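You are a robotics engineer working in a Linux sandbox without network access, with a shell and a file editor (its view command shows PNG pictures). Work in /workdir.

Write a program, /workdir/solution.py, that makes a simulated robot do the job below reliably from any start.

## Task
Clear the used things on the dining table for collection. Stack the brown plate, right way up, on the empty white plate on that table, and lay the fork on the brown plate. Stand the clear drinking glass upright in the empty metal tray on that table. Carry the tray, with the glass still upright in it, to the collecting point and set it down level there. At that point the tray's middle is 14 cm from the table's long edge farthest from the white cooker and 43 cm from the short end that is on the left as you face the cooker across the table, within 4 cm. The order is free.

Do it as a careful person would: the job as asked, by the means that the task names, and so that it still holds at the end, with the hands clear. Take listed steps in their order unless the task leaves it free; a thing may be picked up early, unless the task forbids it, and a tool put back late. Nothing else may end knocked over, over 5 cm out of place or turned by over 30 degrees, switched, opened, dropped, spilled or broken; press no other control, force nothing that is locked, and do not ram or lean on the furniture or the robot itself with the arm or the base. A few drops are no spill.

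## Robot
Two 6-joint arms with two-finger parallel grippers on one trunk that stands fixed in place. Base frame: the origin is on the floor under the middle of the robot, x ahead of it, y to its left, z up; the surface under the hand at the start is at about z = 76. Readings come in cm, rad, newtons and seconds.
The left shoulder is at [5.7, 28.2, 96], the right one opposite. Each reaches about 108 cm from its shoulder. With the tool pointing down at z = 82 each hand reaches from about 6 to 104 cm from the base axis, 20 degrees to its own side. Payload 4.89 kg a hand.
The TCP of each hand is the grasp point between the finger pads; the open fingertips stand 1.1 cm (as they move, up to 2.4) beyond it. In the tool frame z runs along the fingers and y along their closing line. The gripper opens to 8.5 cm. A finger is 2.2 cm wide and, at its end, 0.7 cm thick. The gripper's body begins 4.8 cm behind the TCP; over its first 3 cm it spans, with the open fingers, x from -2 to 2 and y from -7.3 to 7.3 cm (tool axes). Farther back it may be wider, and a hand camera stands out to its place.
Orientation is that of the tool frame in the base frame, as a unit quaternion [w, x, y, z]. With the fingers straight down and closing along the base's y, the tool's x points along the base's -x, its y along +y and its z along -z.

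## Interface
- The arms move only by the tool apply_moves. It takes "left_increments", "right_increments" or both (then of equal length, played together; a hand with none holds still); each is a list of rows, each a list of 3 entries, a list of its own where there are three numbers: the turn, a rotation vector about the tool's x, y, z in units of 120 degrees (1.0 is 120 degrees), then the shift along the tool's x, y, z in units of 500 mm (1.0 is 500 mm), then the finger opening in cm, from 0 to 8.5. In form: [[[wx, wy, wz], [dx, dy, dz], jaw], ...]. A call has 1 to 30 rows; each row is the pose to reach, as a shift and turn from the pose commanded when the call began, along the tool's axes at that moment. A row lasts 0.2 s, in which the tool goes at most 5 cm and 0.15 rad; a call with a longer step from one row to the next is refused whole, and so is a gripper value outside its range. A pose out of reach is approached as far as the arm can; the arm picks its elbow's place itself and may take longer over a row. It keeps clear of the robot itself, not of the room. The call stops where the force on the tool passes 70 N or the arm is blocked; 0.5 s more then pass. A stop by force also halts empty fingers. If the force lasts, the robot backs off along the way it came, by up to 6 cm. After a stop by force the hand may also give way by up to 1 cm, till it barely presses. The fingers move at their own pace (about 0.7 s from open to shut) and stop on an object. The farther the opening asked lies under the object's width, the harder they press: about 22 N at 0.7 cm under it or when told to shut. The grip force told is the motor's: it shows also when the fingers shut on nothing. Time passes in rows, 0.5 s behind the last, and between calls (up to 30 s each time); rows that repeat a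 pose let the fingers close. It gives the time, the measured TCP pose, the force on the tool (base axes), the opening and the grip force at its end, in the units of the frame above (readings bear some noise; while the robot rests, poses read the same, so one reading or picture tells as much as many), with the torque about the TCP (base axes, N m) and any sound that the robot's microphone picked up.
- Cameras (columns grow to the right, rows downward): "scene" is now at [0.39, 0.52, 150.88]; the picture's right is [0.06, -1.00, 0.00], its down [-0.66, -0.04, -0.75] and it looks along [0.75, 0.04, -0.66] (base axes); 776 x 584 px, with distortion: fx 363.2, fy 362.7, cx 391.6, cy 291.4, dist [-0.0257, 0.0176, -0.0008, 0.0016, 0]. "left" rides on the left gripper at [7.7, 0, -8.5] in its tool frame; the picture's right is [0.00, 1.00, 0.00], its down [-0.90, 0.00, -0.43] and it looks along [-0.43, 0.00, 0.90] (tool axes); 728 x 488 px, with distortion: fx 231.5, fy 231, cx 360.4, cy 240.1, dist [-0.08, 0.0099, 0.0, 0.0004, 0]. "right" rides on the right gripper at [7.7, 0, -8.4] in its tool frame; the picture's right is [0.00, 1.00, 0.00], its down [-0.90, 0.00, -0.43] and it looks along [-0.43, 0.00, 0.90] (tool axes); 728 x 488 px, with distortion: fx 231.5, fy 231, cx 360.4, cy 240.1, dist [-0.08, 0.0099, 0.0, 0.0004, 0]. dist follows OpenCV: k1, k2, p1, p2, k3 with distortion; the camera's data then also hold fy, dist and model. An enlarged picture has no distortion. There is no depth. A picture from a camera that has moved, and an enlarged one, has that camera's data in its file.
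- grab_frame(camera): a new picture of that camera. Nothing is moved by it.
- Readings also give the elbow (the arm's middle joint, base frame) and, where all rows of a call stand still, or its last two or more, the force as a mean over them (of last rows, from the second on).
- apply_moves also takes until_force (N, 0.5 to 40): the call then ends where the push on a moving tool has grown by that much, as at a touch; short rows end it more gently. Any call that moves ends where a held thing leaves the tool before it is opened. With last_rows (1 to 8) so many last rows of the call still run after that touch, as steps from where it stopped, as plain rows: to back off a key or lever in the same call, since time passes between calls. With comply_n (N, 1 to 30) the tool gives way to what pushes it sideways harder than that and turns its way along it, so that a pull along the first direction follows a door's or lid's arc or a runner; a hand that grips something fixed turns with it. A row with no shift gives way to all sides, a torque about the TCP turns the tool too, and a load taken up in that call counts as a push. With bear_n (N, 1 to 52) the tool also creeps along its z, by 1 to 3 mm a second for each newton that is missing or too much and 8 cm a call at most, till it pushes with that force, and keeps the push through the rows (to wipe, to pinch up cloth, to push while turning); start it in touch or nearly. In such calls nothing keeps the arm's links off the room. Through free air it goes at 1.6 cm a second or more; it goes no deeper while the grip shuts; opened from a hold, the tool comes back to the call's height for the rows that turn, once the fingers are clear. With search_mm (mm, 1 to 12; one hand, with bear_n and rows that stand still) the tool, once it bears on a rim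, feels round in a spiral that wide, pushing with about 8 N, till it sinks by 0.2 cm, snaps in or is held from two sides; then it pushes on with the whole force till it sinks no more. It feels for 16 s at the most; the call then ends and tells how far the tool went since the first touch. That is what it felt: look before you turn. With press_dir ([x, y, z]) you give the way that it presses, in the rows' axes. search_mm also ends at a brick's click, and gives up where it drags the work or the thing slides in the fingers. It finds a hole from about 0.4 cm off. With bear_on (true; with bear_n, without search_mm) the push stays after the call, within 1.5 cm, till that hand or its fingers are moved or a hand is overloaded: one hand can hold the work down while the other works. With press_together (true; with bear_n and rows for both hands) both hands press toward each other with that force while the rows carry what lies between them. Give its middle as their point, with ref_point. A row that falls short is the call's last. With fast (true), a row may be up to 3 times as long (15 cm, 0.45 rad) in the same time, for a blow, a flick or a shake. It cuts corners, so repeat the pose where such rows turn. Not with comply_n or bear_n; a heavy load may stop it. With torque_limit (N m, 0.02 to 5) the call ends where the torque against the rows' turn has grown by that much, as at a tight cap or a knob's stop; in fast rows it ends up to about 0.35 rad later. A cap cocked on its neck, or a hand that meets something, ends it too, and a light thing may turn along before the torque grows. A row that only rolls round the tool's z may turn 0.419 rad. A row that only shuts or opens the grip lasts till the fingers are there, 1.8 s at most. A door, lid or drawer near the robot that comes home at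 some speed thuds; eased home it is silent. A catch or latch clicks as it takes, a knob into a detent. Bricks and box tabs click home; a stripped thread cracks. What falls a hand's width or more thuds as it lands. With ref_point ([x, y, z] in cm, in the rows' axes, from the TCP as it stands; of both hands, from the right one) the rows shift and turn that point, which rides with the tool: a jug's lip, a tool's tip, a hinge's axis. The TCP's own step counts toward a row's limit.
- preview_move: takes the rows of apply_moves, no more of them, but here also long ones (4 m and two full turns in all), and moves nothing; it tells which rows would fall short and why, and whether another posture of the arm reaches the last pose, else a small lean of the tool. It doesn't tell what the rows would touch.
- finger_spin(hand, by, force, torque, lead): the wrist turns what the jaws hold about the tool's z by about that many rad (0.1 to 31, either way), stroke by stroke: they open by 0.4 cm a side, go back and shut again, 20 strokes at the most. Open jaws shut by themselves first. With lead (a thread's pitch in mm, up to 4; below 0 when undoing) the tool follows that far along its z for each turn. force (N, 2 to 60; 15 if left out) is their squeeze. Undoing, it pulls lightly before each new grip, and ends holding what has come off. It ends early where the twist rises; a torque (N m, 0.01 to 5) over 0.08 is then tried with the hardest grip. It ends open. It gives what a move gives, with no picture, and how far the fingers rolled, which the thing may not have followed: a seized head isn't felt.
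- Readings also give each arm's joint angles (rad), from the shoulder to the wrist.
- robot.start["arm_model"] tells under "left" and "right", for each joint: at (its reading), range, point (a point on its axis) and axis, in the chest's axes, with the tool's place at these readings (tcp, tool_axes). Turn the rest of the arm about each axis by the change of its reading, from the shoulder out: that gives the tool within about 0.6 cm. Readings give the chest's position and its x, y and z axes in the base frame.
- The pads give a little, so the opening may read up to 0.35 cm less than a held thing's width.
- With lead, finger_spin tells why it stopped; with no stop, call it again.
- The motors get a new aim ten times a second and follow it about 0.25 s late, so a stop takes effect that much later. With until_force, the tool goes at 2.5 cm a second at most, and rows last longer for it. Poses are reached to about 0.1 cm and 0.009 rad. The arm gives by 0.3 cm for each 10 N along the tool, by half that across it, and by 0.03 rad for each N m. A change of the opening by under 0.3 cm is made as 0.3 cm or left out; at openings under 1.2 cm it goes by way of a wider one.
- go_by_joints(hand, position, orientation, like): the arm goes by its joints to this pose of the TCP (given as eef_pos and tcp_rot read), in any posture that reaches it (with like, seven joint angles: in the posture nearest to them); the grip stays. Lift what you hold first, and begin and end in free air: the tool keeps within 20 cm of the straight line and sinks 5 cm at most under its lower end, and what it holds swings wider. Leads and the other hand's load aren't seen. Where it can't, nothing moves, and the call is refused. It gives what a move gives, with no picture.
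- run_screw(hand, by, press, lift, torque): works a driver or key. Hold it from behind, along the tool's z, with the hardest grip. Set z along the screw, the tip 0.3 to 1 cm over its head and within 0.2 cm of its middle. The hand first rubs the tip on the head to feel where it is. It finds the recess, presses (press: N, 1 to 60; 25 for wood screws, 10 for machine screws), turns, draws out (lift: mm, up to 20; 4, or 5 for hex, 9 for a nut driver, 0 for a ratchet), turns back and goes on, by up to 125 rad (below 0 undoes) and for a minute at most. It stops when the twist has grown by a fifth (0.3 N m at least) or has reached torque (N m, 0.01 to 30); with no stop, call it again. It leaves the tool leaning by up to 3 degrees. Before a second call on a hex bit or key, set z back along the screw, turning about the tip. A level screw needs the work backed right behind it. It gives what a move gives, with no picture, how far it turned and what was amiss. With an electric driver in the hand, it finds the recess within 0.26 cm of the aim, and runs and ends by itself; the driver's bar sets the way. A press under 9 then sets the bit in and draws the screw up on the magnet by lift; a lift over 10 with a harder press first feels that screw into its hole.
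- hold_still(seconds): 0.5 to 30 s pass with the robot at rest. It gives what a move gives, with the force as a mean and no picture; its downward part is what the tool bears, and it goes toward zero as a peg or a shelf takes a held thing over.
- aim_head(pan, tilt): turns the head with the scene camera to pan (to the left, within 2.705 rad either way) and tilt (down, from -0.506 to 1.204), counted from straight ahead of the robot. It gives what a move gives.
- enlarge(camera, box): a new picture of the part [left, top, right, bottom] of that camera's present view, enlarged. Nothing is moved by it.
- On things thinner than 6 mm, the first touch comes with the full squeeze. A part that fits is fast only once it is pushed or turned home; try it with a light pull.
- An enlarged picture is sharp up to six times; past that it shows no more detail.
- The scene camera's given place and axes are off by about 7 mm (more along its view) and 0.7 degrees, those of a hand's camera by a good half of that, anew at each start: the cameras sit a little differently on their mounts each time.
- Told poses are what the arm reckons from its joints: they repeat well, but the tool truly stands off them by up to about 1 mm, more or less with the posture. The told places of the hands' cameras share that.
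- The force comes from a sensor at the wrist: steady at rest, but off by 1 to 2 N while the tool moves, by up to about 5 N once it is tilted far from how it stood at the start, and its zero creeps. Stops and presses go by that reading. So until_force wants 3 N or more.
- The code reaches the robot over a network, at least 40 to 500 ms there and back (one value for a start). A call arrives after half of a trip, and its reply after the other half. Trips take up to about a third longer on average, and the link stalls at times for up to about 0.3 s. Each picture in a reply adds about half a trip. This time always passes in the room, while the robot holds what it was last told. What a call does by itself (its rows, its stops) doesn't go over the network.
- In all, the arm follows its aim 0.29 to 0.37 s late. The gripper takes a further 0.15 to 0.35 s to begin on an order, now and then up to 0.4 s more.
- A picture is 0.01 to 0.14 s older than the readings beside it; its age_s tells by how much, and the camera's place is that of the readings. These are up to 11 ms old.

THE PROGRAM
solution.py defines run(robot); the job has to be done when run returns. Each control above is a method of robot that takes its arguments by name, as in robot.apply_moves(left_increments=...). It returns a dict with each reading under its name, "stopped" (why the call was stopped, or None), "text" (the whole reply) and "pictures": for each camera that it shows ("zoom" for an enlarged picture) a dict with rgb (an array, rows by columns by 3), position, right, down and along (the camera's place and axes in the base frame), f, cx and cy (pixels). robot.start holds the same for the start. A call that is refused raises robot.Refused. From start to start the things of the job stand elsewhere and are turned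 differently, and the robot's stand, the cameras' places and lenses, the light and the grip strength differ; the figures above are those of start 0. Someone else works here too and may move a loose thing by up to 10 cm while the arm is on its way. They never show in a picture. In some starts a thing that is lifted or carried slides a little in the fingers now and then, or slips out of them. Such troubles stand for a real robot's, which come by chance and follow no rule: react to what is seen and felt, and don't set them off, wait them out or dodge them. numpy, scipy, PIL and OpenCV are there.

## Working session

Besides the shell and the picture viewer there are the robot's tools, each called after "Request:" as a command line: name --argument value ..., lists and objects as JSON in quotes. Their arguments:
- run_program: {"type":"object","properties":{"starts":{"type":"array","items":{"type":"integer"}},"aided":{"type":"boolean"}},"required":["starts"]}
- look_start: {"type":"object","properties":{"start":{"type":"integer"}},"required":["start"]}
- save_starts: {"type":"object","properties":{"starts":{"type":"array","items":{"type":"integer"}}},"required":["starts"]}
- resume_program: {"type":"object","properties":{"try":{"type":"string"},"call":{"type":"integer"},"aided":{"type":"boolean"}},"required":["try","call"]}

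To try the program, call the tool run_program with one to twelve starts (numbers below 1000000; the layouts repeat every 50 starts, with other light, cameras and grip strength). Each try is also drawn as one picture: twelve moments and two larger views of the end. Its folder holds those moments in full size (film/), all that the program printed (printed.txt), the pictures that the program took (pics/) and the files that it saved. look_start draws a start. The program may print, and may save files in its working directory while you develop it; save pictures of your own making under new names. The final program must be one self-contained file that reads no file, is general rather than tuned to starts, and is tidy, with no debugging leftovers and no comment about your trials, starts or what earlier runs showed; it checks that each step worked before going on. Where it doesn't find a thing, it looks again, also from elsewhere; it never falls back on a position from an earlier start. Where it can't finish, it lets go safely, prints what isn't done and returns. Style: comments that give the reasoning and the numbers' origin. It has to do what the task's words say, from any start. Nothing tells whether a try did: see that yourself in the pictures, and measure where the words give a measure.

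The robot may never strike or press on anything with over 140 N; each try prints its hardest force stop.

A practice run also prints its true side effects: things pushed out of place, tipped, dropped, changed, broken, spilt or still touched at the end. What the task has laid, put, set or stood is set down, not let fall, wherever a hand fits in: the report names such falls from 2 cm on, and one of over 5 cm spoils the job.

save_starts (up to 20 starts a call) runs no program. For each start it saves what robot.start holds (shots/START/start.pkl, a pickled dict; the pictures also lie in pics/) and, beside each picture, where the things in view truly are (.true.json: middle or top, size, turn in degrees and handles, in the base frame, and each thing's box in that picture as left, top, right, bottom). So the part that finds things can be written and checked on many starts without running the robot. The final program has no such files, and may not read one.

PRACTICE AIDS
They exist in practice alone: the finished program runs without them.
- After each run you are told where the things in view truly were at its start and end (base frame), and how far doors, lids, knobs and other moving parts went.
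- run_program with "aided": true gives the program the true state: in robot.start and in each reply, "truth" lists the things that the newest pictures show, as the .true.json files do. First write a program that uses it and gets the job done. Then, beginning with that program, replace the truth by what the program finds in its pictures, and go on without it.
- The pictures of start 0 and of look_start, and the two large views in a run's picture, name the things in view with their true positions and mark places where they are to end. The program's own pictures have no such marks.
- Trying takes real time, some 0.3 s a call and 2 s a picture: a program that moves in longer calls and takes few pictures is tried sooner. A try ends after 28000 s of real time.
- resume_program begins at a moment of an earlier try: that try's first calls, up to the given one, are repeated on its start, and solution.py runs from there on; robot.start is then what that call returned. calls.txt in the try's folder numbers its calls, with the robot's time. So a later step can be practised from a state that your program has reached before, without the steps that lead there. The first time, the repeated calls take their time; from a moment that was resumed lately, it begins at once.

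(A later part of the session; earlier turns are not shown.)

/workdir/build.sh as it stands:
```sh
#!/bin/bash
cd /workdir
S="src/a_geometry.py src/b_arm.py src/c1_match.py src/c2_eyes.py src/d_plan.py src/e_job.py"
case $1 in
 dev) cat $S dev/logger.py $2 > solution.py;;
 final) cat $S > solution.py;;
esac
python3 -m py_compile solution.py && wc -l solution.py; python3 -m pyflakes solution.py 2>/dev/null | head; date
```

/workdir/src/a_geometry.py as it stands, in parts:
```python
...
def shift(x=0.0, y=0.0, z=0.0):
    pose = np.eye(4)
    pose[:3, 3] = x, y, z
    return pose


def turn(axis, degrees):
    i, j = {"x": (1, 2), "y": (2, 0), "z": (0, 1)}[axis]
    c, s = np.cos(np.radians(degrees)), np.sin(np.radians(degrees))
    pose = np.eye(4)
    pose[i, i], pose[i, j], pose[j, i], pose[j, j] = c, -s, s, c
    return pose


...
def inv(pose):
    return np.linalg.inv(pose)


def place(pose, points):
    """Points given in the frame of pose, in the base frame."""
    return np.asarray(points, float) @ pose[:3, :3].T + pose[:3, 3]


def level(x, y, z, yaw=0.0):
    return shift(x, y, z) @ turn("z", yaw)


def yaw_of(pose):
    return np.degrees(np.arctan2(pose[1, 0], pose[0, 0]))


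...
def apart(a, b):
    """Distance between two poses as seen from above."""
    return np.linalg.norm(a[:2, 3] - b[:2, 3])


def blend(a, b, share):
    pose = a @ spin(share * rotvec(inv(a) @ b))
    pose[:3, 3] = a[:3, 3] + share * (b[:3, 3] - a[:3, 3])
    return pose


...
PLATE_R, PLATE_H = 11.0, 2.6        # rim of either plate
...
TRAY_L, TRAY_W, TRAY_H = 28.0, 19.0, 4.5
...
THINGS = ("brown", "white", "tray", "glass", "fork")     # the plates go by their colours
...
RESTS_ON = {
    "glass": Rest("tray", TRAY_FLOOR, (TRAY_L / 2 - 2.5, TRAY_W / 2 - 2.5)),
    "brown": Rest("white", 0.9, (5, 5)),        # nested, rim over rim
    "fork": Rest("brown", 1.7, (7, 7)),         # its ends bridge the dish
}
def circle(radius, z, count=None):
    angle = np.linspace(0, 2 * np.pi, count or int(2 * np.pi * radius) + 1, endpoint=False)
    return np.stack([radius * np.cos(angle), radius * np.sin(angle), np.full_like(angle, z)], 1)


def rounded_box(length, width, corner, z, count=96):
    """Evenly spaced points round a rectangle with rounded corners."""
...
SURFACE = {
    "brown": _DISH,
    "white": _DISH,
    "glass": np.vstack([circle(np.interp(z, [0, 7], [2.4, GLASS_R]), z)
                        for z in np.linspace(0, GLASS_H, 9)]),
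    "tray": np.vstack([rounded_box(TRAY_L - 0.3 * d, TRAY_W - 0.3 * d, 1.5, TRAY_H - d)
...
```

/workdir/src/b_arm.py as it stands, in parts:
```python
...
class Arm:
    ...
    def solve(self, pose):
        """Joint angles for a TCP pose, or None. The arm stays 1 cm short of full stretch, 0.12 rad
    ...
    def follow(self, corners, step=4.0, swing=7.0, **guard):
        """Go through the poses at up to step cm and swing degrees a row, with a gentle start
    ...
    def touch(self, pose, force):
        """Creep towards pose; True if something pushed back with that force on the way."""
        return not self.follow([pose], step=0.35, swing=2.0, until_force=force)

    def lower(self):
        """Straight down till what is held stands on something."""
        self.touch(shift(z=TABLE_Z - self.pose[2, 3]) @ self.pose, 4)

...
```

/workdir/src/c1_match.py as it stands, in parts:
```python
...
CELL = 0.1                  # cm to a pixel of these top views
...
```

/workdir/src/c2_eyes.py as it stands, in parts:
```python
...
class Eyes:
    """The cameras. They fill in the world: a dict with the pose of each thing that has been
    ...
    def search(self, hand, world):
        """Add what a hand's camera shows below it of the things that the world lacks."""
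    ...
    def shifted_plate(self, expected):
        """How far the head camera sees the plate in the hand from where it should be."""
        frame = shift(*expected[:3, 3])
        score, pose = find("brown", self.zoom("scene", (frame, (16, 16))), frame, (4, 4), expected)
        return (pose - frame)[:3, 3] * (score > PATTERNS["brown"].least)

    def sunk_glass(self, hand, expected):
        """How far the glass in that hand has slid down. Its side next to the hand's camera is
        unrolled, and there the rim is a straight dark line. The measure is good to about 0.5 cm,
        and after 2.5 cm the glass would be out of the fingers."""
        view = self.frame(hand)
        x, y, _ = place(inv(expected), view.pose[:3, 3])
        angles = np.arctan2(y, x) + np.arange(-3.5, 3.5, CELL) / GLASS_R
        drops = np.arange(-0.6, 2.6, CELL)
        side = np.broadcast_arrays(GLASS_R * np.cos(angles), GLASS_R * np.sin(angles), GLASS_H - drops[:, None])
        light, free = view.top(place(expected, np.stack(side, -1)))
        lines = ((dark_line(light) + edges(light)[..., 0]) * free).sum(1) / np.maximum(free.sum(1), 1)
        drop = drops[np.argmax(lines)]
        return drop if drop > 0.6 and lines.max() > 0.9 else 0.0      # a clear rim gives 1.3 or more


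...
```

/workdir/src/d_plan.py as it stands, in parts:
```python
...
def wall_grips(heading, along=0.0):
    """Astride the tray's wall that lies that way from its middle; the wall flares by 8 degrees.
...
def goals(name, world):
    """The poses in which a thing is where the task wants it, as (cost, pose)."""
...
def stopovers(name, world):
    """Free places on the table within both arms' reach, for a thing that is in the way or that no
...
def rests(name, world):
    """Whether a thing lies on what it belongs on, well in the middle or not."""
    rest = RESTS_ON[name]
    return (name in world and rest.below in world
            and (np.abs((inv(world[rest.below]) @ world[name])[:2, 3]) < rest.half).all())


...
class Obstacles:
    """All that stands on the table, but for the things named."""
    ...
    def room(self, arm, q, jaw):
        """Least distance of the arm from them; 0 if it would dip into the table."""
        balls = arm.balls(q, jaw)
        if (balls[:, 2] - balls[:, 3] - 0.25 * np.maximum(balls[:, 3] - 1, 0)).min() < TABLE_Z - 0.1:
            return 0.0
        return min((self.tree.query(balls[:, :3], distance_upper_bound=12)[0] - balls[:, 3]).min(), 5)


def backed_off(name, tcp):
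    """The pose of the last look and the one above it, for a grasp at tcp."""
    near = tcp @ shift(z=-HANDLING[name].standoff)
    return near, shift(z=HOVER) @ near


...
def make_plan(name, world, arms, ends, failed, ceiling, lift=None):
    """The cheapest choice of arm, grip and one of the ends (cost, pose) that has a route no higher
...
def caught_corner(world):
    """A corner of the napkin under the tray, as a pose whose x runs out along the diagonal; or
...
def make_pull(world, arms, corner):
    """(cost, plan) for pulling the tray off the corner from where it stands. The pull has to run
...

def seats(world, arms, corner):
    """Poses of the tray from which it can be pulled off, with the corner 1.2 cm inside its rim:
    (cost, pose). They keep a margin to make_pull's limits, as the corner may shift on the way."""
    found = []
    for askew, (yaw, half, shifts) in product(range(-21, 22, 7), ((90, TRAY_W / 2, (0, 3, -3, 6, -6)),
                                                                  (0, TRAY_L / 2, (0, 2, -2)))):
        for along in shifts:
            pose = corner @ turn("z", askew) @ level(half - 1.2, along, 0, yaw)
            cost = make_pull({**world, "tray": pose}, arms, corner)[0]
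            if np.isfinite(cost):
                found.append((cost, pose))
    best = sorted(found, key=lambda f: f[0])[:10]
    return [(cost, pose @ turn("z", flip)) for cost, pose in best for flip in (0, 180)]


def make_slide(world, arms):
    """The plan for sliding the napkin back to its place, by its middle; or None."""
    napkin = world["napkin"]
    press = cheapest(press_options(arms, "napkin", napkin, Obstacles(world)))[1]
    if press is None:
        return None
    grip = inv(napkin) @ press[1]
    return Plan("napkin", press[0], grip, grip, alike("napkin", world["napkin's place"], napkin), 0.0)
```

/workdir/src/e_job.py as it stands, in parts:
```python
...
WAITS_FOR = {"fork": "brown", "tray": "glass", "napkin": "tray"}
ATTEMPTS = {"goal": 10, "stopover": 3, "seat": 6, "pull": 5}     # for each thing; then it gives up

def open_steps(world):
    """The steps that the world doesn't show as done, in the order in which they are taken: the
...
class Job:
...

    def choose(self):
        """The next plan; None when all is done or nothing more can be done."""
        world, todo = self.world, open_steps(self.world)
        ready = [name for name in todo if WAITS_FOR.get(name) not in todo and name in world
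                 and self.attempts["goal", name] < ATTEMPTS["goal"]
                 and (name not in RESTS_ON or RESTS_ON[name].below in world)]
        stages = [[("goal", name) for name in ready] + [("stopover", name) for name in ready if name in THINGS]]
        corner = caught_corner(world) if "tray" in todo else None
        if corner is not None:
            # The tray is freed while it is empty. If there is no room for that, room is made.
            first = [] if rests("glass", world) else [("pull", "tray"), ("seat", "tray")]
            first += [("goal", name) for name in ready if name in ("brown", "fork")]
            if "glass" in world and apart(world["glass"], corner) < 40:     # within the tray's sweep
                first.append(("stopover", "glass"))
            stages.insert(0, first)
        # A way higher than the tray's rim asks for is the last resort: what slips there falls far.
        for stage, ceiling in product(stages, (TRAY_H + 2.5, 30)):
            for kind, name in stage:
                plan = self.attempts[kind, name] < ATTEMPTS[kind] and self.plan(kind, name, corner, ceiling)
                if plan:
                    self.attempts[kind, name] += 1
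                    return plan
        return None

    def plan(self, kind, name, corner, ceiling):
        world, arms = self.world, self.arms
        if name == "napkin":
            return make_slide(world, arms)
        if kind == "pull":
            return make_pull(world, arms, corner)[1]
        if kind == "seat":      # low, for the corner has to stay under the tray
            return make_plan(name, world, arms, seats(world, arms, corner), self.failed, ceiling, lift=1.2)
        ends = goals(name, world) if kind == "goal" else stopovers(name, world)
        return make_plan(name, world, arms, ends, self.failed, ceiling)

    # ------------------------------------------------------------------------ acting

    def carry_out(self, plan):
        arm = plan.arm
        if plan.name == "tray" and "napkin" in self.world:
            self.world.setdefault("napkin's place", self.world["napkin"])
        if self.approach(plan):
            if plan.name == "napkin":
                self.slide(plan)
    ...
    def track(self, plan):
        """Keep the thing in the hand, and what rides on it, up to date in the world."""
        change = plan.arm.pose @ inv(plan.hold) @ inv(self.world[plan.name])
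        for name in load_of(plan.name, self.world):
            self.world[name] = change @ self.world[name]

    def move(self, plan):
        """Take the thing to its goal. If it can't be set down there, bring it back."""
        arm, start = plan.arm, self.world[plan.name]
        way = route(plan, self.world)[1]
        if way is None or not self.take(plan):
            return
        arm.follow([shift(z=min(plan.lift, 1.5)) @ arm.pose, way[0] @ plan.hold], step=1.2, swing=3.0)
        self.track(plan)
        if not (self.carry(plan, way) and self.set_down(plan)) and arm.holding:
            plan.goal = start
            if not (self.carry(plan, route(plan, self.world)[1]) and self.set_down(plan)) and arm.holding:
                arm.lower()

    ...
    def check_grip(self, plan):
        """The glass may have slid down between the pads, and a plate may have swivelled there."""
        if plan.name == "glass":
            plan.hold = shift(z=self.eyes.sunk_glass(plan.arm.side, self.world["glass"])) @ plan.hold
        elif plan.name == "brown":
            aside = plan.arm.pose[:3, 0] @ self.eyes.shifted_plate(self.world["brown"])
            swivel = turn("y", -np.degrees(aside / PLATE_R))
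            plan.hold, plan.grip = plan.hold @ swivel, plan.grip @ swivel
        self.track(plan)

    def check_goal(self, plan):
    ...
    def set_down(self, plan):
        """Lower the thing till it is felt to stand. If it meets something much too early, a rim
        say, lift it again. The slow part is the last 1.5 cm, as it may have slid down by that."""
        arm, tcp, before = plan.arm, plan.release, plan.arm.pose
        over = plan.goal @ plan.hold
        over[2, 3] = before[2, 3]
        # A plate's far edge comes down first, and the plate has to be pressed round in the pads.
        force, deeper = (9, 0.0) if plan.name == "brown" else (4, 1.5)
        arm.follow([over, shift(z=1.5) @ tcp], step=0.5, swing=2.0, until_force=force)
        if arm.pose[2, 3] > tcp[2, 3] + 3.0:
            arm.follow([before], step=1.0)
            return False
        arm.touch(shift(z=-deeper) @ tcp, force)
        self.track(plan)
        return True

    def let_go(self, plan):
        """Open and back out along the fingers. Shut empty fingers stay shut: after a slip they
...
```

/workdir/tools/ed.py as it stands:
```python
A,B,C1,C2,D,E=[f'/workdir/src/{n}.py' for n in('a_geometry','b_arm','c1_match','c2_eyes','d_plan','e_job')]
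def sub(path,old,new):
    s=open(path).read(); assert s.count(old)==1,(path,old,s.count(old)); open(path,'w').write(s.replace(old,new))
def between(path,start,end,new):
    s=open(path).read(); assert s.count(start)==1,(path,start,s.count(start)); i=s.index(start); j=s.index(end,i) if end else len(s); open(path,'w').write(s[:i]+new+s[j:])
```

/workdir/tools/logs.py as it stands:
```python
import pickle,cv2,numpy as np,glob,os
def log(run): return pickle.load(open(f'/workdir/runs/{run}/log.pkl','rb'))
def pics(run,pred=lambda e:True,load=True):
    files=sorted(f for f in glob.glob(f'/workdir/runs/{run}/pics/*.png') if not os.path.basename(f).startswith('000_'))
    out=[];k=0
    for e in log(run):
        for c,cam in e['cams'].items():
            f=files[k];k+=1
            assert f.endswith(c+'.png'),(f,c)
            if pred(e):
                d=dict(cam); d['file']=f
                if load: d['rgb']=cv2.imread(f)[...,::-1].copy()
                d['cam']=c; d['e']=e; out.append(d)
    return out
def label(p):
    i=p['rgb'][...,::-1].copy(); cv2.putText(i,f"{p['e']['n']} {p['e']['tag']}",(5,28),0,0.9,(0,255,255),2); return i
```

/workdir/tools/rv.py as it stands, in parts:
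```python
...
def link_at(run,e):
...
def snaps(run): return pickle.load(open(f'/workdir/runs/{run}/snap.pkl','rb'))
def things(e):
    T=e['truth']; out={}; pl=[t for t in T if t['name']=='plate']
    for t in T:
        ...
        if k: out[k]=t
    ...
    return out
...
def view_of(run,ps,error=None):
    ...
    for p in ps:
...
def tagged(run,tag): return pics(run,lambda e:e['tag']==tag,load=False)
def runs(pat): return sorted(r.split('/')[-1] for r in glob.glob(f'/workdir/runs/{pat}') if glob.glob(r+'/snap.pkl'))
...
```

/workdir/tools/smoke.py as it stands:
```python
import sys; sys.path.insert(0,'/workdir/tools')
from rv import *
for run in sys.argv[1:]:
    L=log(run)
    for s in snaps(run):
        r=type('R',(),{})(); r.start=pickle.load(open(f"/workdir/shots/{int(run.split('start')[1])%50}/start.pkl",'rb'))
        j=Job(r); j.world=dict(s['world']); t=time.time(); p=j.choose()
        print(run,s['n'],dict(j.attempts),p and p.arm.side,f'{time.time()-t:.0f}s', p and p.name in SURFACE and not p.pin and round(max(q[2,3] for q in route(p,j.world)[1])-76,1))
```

```bash
cd /workdir && cat > /tmp/t10.py <<'E'
import sys,os; sys.path.insert(0,'/workdir/tools')
from rv import *
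run='035_start233'; S=snaps(run); L=log(run)
s=S[4]; w=s['world']; A=link_at(run,L[s['n']-1])[1]; c=caught_corner(w); arm=A[0]
print('tool',arm.tool,arm.upper,arm.fore,arm.wrist,arm.base, np.round(arm.limits,2).tolist())
around=Obstacles(w,without=['tray']); tray=w['tray']
for name,t in(('at',tray),('goal',tray@turn('z',90)@shift(8.9)@turn('z',-90))):
  for cost,g in wall_grips(90,-3.4):
    tcp=t@g; ps=[arm.solve(p) for p in (tcp,*backed_off('tray',tcp))]
    print(name,np.round(tcp[:3,3],1),np.round(tcp[:3,2],2),[None if q is None else 'ok' for q in ps], None if ps[0] is None else (np.round(ps[0],2),round(around.room(arm,ps[0],3.2),1)))
o=w['others']; im=np.zeros((700,900,3),np.uint8)
def P(p): return (int(450-p[1]*6),int(700-(p[0]-30)*6))
for p in o: cv2.circle(im,P(p),2,(0,int(min(255,60+(p[2]-76)*14)),0),-1)
for n in SURFACE:
    for p in place(w[n],SURFACE[n]): cv2.circle(im,P(p),1,(255,255,255),-1)
for p in place(w['napkin'],rounded_box(24,24,0.1,0)): cv2.circle(im,P(p),1,(0,255,255),-1)
cv2.imwrite('/workdir/view/a.png',im)
E
python3 /tmp/t10.py
```

```text
tool 24.202499683133965 42.49634377888055 39.19902466941748 9.998200922473853 [ 6.01 42.   96.01] [[-2.97, 2.97], [-1.66, 1.95], [0.03, 2.86], [-1.15, 4.76], [-2.97, 2.97], [-3.05, 3.05]]
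at [ 93.8 -21.8  79.7] [-0.07 -0.12 -0.99] [None, None, None] None
at [ 93.8 -21.8  79.7] [-0.29  0.02 -0.96] [None, None, None] None
at [ 93.8 -21.8  79.7] [ 0.15 -0.25 -0.96] [None, None, None] None
at [ 93.8 -21.8  79.7] [-0.49  0.16 -0.86] [None, None, None] None
at [ 93.8 -21.8  79.7] [ 0.36 -0.37 -0.86] [None, None, None] None
at [ 93.8 -21.8  79.7] [-0.62  0.27 -0.74] [None, None, None] None
at [ 93.8 -21.8  79.7] [ 0.51 -0.44 -0.74] [None, 'ok', 'ok'] None
at [ 93.8 -21.8  79.7] [-0.07 -0.12 -0.99] [None, None, None] None
at [ 93.8 -21.8  79.7] [ 0.15 -0.25 -0.96] [None, None, None] None
at [ 93.8 -21.8  79.7] [-0.29  0.02 -0.96] [None, None, None] None
at [ 93.8 -21.8  79.7] [ 0.36 -0.37 -0.86] [None, None, None] None
at [ 93.8 -21.8  79.7] [-0.49  0.16 -0.86] [None, None, None] None
at [ 93.8 -21.8  79.7] [ 0.51 -0.44 -0.74] [None, None, None] None
at [ 93.8 -21.8  79.7] [-0.62  0.27 -0.74] [None, None, None] None
goal [ 98.5 -14.3  79.7] [-0.07 -0.12 -0.99] [None, None, None] None
goal [ 98.5 -14.3  79.7] [-0.29  0.02 -0.96] [None, None, None] None
goal [ 98.5 -14.3  79.7] [ 0.15 -0.25 -0.96] [None, None, None] None
goal [ 98.5 -14.3  79.7] [-0.49  0.16 -0.86] [None, None, None] None
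goal [ 98.5 -14.3  79.7] [ 0.36 -0.37 -0.86] [None, None, None] None
goal [ 98.5 -14.3  79.7] [-0.62  0.27 -0.74] [None, None, None] None
goal [ 98.5 -14.3  79.7] [ 0.51 -0.44 -0.74] [None, 'ok', 'ok'] None
goal [ 98.5 -14.3  79.7] [-0.07 -0.12 -0.99] [None, None, None] None
goal [ 98.5 -14.3  79.7] [ 0.15 -0.25 -0.96] [None, None, None] None
goal [ 98.5 -14.3  79.7] [-0.29  0.02 -0.96] [None, None, None] None
goal [ 98.5 -14.3  79.7] [ 0.36 -0.37 -0.86] [None, None, None] None
goal [ 98.5 -14.3  79.7] [-0.49  0.16 -0.86] [None, None, None] None
goal [ 98.5 -14.3  79.7] [ 0.51 -0.44 -0.74] [None, None, None] None
goal [ 98.5 -14.3  79.7] [-0.62  0.27 -0.74] [None, None, None] None
```

View /workdir/view/a.png

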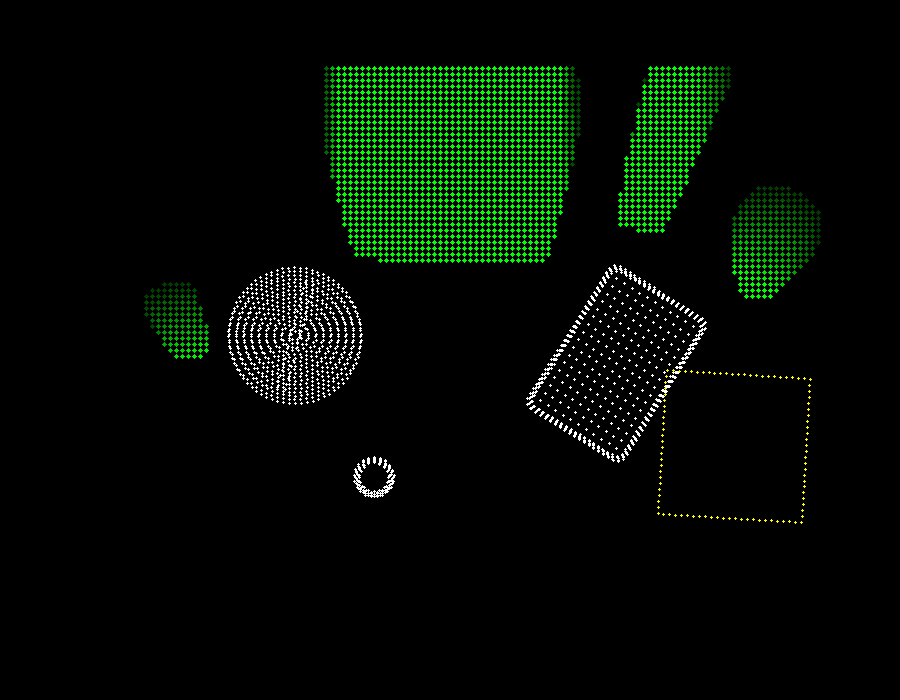

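```bash
cd /workdir && cat > /tmp/t11.py <<'E'
import sys,os,re; sys.path.insert(0,'/workdir/tools')
from rv import *
for run in runs('03[0145]*'):
    S=snaps(run); plans=[l for l in open(f'/workdir/runs/{run}/notes.txt') if 'PLAN' in l]
    for k,(s,l) in enumerate(zip(S[:-1],plans)):
        if 'seat' not in l: continue
        w,w2=s['world'],S[k+1]['world']
        if 'napkin' not in w2 or 'tray' not in w2: continue
        c=caught_corner(w); c2=w2['napkin']@inv(w['napkin'])@c
        if apart(w['tray'],w2['tray'])<0.5: continue
        turnv=float(re.search(r'turn (-?\d+)',l).group(1)); 
        loc=np.array([(inv(blend(w['tray'],w2['tray'],t))@c)[:2,3] for t in np.linspace(0,1,21)])
        over=(np.abs(loc)-[TRAY_L/2-1.2,TRAY_W/2-1.2]).max()
        print(run,s['n'],'corner',np.round(c[:2,3],1),'turn',turnv,'from',np.round(loc[0],1),'to',np.round(loc[-1],1),f'over {over:.1f}','moved',np.round((c2-c)[:2,3],1),f'{yaw_of(inv(c)@c2):.0f}','->',plans[k+1].split()[2:4])
E
python3 /tmp/t11.py
```

```text
030_start11 28 corner [ 75.9 -34.7] turn -23.0 from [11.1 -5.9] to [ 0.2 -8.4] over 0.1 moved [1.5 0. ] -3 -> ['pull', 'tray']
031_start201 88 corner [ 80.6 -34.4] turn 67.0 from [ 4.9 -0.1] to [-13.3  -2. ] over 0.5 moved [2.5 1.3] -2 -> ['seat', 'tray']
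031_start201 106 corner [ 83.2 -33.1] turn -92.0 from [-11.2  -4. ] to [ 6.5 -8.3] over 2.6 moved [-4.9  3.3] 13 -> ['pull', 'tray']
031_start201 148 corner [ 80.4 -26.9] turn 102.0 from [ 1.7 -4.5] to [-13.5   0. ] over 0.7 moved [9.5 0.6] -16 -> ['stopover', 'glass']
031_start202 88 corner [ 80.5 -35.3] turn 82.0 from [12.8 -4.4] to [-13.3  -2.3] over 2.8 moved [-0.2  2.7] 5 -> ['pull', 'tray']
031_start204 28 corner [ 81.1 -30.1] turn -23.0 from [ 3.1 -4.6] to [-0.2 -8.3] over 0.0 moved [0.6 0.4] -1 -> ['pull', 'tray']
031_start205 90 corner [ 76.5 -40.1] turn 65.0 from [12.6 -7.3] to [-14.1  -1.5] over 3.1 moved [-0.8  2.9] 6 -> ['pull', 'tray']
031_start205 165 corner [ 78.5 -35. ] turn 2.0 from [-11.3  -1.4] to [-12.8  -1.8] over 0.0 moved [-0.1  0.2] 1 -> ['pull', 'tray']
031_start208 97 corner [ 76.3 -34.8] turn 70.0 from [ 3.8 -5.4] to [-12.5  -1.8] over -0.3 moved [0.8 0.3] -1 -> ['pull', 'tray']
031_start213 74 corner [ 80.6 -40.3] turn 71.0 from [ 7.7 -1.7] to [ 2.9 -8.1] over -0.2 moved [0.5 0.1] -1 -> ['pull', 'tray']
034_start201 90 corner [ 80.6 -34.6] turn 68.0 from [ 4.9 -0.2] to [-13.1  -1.8] over 0.3 moved [1.3 0.6] -2 -> ['pull', 'tray']
034_start205 99 corner [ 76.4 -40.2] turn 66.0 from [12.5 -7.4] to [-12.8  -1.7] over 2.8 moved [-0.7  2.4] 5 -> ['pull', 'tray']
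034_start217 28 corner [ 76.2 -34.7] turn -50.0 from [ 5.6 -7.9] to [ 0.  -8.5] over 0.2 moved [1.  0.7] -1 -> ['seat', 'tray']
034_start217 46 corner [ 77.2 -34. ] turn 6.0 from [ 0.5 -7.4] to [ 5.9 -8.5] over 0.2 moved [-1.   1.6] 4 -> ['pull', 'tray']
034_start221 90 corner [ 76.5 -35.3] turn 67.0 from [ 0.5 -6.9] to [-12.6  -1.4] over -0.2 moved [0.1 0.2] 0 -> ['pull', 'tray']
034_start222 37 corner [ 75.7 -30.1] turn 49.0 from [5. 1.] to [-0.3 -8.3] over -0.0 moved [ 1.5 -0.2] -3 -> ['pull', 'tray']
034_start223 28 corner [ 80.6 -34.8] turn 58.0 from [6.5 1.2] to [ 3.3 -8.1] over -0.2 moved [1. 0.] -2 -> ['pull', 'tray']
034_start225 28 corner [ 80.9 -34.8] turn -26.0 from [ 5.7 -8.3] to [ 3.  -8.4] over 0.1 moved [0.1 0.3] 0 -> ['pull', 'tray']
034_start226 28 corner [ 80.6 -29.6] turn -20.0 from [12.3 -5.5] to [-0.1 -8.4] over 0.1 moved [1.6 0.1] -3 -> ['goal', 'brown']
034_start226 97 corner [ 82.3 -29.6] turn 4.0 from [ 1.3 -7.5] to [ 6.  -8.3] over -0.0 moved [-1.1  1.6] 4 -> ['stopover', 'glass']
034_start226 135 corner [ 81.3 -28. ] turn -78.0 from [ 4.3 -7.4] to [12.7  2.1] over -0.1 moved [-0.8  1. ] 3 -> ['pull', 'tray']
034_start228 90 corner [ 80.6 -40. ] turn 64.0 from [-1.4 -7.2] to [-12.9  -1.9] over 0.1 moved [1.2 0.3] -2 -> ['pull', 'tray']
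035_start230 28 corner [ 75.6 -29.9] turn -32.0 from [6.8 0.5] to [-0.2 -8.2] over -0.1 moved [0.4 0. ] -1 -> ['pull', 'tray']
035_start230 162 corner [ 77.9 -28. ] turn -5.0 from [-2.7 -1.3] to [ 5.3 -8.4] over 0.1 moved [ 0.1 -0. ] -0 -> ['pull', 'tray']
035_start233 28 corner [ 81.2 -34.8] turn 41.0 from [12.   2.1] to [-0.4 -8.5] over 0.2 moved [ 3.7 -1.3] -9 -> ['goal', 'brown']
035_start234 90 corner [ 81.8 -35.3] turn 78.0 from [12.  -0.7] to [-12.4  -1.4] over 0.2 moved [-0.1  0.3] 1 -> ['pull', 'tray']
035_start234 133 corner [ 85.3 -30.6] turn -93.0 from [-7.6 -3. ] to [ 5.6 -8.5] over 1.3 moved [-3.3  2.6] 9 -> ['seat', 'tray']
035_start234 151 corner [ 82. -28.] turn 9.0 from [ 1.7 -7.2] to [ 2.9 -8.4] over 0.1 moved [-0.7  0.6] 2 -> ['pull', 'tray']
035_start235 28 corner [ 76.1 -39.9] turn 64.0 from [7.4 2. ] to [ 2.6 -8.6] over 0.3 moved [1.6 0.5] -3 -> ['pull', 'tray']
035_start239 28 corner [ 76.  -29.8] turn 63.0 from [-5.2 -2.8] to [0.1 8.4] over 0.1 moved [ 2.  -0.6] -5 -> ['pull', 'tray']
035_start240 37 corner [ 80.9 -34.4] turn 54.0 from [6.8 3. ] to [-0.1 -8.4] over 0.1 moved [2.3 0.3] -4 -> ['pull', 'tray']
```

```bash
cd /workdir && cat > /tmp/e3.py <<'E'
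import sys; sys.path.insert(0,'/workdir/tools')
from ed import *
between(D,"def seats(world, arms, corner):","def make_slide(",'''def seats(world, arms, corner):
    """Poses of the tray from which it can be pulled off, with the corner 1.2 cm inside its rim:
    (cost, pose). They keep a margin to make_pull's limits, as the corner may shift on the way.
    If there are hardly any, the tray may tow the corner to a better place; the napkin then swings
    about a point some 25 cm behind it, which makes 2.3 degrees for each cm aside."""
    offsets = ([(90, TRAY_W / 2, along) for along in (0, 3, -3, 6, -6)]
               + [(0, TRAY_L / 2, along) for along in (0, 2, -2)])
    found = []
    for tow in (0, 4, -4, 8, -8):
        towed = corner @ level(abs(tow), tow, 0, 2.3 * tow)
        for askew, (yaw, half, along) in product(range(-21, 22, 7), offsets):
            pose = towed @ turn("z", askew) @ level(half - 1.2, along, 0, yaw)
            cost = make_pull({**world, "tray": pose}, arms, towed)[0]
            if np.isfinite(cost):
                found.append((cost + abs(tow), pose))
        if len(found) >= 3:
            break
    best = sorted(found, key=lambda f: f[0])[:10]
    return [(cost, pose @ turn("z", flip)) for cost, pose in best for flip in (0, 180)]


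''')
between(E,"    def choose(self):","    # ------------------------------------------------------------------------ acting",'''    def choose(self):
        """The next plan; None when all is done or nothing more can be done."""
        world, todo = self.world, open_steps(self.world)
        ready = [name for name in todo if WAITS_FOR.get(name) not in todo and name in world
                 and self.attempts["goal", name] < ATTEMPTS["goal"]
                 and (name not in RESTS_ON or RESTS_ON[name].below in world)]
        stages = [[("goal", name) for name in ready] + [("stopover", name) for name in ready if name in THINGS]]
        if "tray" in todo and caught_corner(world) is not None:
            # The tray is freed while it is empty, and with as much room as can be made for that.
            stages.insert(0, [("goal", name) for name in ready if name in ("brown", "fork")]
                          + [("pull", "tray"), ("seat", "tray"), ("aside", "glass")])
        # A way higher than the tray's rim asks for is the last resort: what slips there falls far.
        for stage, ceiling in product(stages, (TRAY_H + 2.5, 30)):
            for kind, name in stage:
                plan = self.plan(kind, name, world, ceiling)
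                if plan:
                    self.attempts[kind, name] += 1
                    return plan
        return None

    def plan(self, kind, name, world, ceiling):
        if self.attempts[kind, name] >= ATTEMPTS[kind]:
            return None
        if name == "napkin":
            return make_slide(world, self.arms)
        if kind in ("pull", "seat") and rests("glass", world):
            return None
        if kind == "pull":
            return make_pull(world, self.arms, caught_corner(world))[1]
        if kind == "seat":      # low, for the corner has to stay under the tray
            ends = seats(world, self.arms, caught_corner(world))
            return make_plan(name, world, self.arms, ends, self.failed, ceiling, lift=1.2)
        if kind == "aside":     # only if the tray could be freed but for this thing
            rest = {other: pose for other, pose in world.items() if other != name}
            if name not in world or not any(self.plan(step, "tray", rest, ceiling) for step in ("pull", "seat")):
                return None
        ends = goals(name, world) if kind == "goal" else stopovers(name, world)
        return make_plan(name, world, self.arms, ends, self.failed, ceiling)

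''')
sub(E,'ATTEMPTS = {"goal": 10, "stopover": 3, "seat": 6, "pull": 5}     # for each thing; then it gives up','''# The kinds of move, and how often each is tried for a thing before the program gives up.
ATTEMPTS = {"goal": 10, "stopover": 3, "seat": 7, "pull": 6, "aside": 4}''')
sub(C2,"and after 2.5 cm the glass would be out of the fingers.","and after 4 cm the glass would be past the fingertips.")
sub(C2,"drops = np.arange(-0.6, 2.6, CELL)","drops = np.arange(-0.6, 4.4, CELL)")
between(E,"        if plan.name == \"glass\":\n            plan.hold = shift(z=self","        self.track(plan)\n\n    def check_goal",'''        if plan.name == "glass":
            slide = shift(z=self.eyes.sunk_glass(plan.arm.side, self.world["glass"]))
            plan.hold, plan.grip = slide @ plan.hold, slide @ plan.grip
        elif plan.name == "brown":
            aside = plan.arm.pose[:3, 0] @ self.eyes.shifted_plate(self.world["brown"])
            swivel = turn("y", -np.degrees(aside / PLATE_R))
            plan.hold, plan.grip = plan.hold @ swivel, plan.grip @ swivel
''')
between(E,"        # A plate's far edge comes down first","        self.track(plan)\n        return True\n\n    def let_go",'''        # A plate's far edge comes down first, and the plate has to be pressed round in the pads.
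        force = 9 if plan.name == "brown" else 4
        arm.follow([over, shift(z=1.5) @ tcp], step=0.5, swing=2.0, until_force=force)
        if arm.pose[2, 3] > tcp[2, 3] + 3.0:
            arm.follow([before], step=1.0)
            return False
        if plan.name == "brown":
            arm.touch(tcp, force)
        else:
            arm.lower()
''')
E
python3 /tmp/e3.py; ./build.sh dev; python3 tools/smoke.py 035_start233 034_start226
cat > /tmp/t6.py <<'E'
import sys,os; sys.path.insert(0,'/workdir/tools')
from rv import *
for run in runs('03[345]*'):
    line=''
    for p in tagged(run,'sunk_glass:left')+tagged(run,'sunk_glass:right'):
        t=things(p['e']).get('glass')
        if t is None: continue
        side=p['e']['kw']['camera']; arm=link_at(run,p['e'])[1][side=='right']
        true=arm.pose[2,3]-7.6-t['foot_top_z'][0]
        ey=type('E',(),{'frame':lambda self,h:view_of(run,[p])})()
        r=Eyes.sunk_glass(ey,'x',shift(*arm.pose[:2,3],arm.pose[2,3]-7.6))
        if abs(r-true)>0.55 or true>1: line+=f" [{p['e']['n']} lean {np.degrees(np.arccos(-arm.pose[2,2])):.0f}: {r:.1f} true {true:.1f}]"
    if line: print(run,line)
E
python3 /tmp/t6.py
```

```text
1524 solution.py
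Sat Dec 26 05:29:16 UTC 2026
035_start233 28 {('goal', 'brown'): 1} left 2s 4.2
035_start233 46 {('goal', 'brown'): 1} left 2s 4.2
035_start233 68 {('goal', 'fork'): 1} left 1s 5.4
035_start233 88 {('aside', 'glass'): 1} right 17s 2.0
035_start233 108 {('seat', 'tray'): 1} right 6s 1.2
035_start233 130 {('aside', 'glass'): 1} right 12s 6.0
035_start233 150 {('seat', 'tray'): 1} right 6s 1.2
035_start233 159 {('seat', 'tray'): 1} right 6s 1.2
035_start233 181 {('aside', 'glass'): 1} right 12s 6.0
035_start233 201 {('seat', 'tray'): 1} right 5s 1.2
035_start233 223 {('aside', 'glass'): 1} right 13s 6.0
034_start226 28 {('goal', 'brown'): 1} left 2s 4.2
034_start226 46 {('goal', 'brown'): 1} left 2s 4.2
034_start226 55 {('goal', 'brown'): 1} left 2s 4.2
034_start226 77 {('goal', 'fork'): 1} left 1s 5.4
034_start226 97 {('seat', 'tray'): 1} right 6s 1.2
034_start226 115 {('aside', 'glass'): 1} left 12s 2.0
034_start226 135 {('seat', 'tray'): 1} right 2s 1.2
034_start226 153 {('pull', 'tray'): 1} left 0s False
034_start226 177 {('goal', 'glass'): 1} right 1s 6.1
034_start226 199 {('goal', 'tray'): 1} left 1s 3.0
034_start226 217 {('goal', 'napkin'): 1} right 0s False
033_start212  [36 lean 15: 1.5 true 1.9] [39 lean 15: 1.5 true 1.9]
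033_start215  [45 lean 15: 1.8 true 2.1] [48 lean 15: 1.8 true 2.2]
034_start201  [80 lean 15: 1.8 true 2.1]
035_start230  [78 lean 15: 3.3 true 3.8] [152 lean 15: 1.9 true 2.0]
```

```bash
cd /workdir && python3 - <<'E'
import sys; sys.path.insert(0,'/workdir/tools')
from ed import *
sub(E,'''            arm.touch(tcp, force)
        else:
            arm.lower()
''','''            arm.touch(tcp, force)
        elif arm.holding:
            arm.lower()
''')
sub(E,'''        """Lower the thing till it is felt to stand. If it meets something much too early, a rim
        say, lift it again. The slow part is the last 1.5 cm, as it may have slid down by that."""''','''        """Lower the thing till it is felt to stand, slowly for the last 1.5 cm. If it meets
        something much too early, a rim say, lift it again."""''')
E
./build.sh dev
```

```text
1524 solution.py
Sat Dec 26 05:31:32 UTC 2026
```

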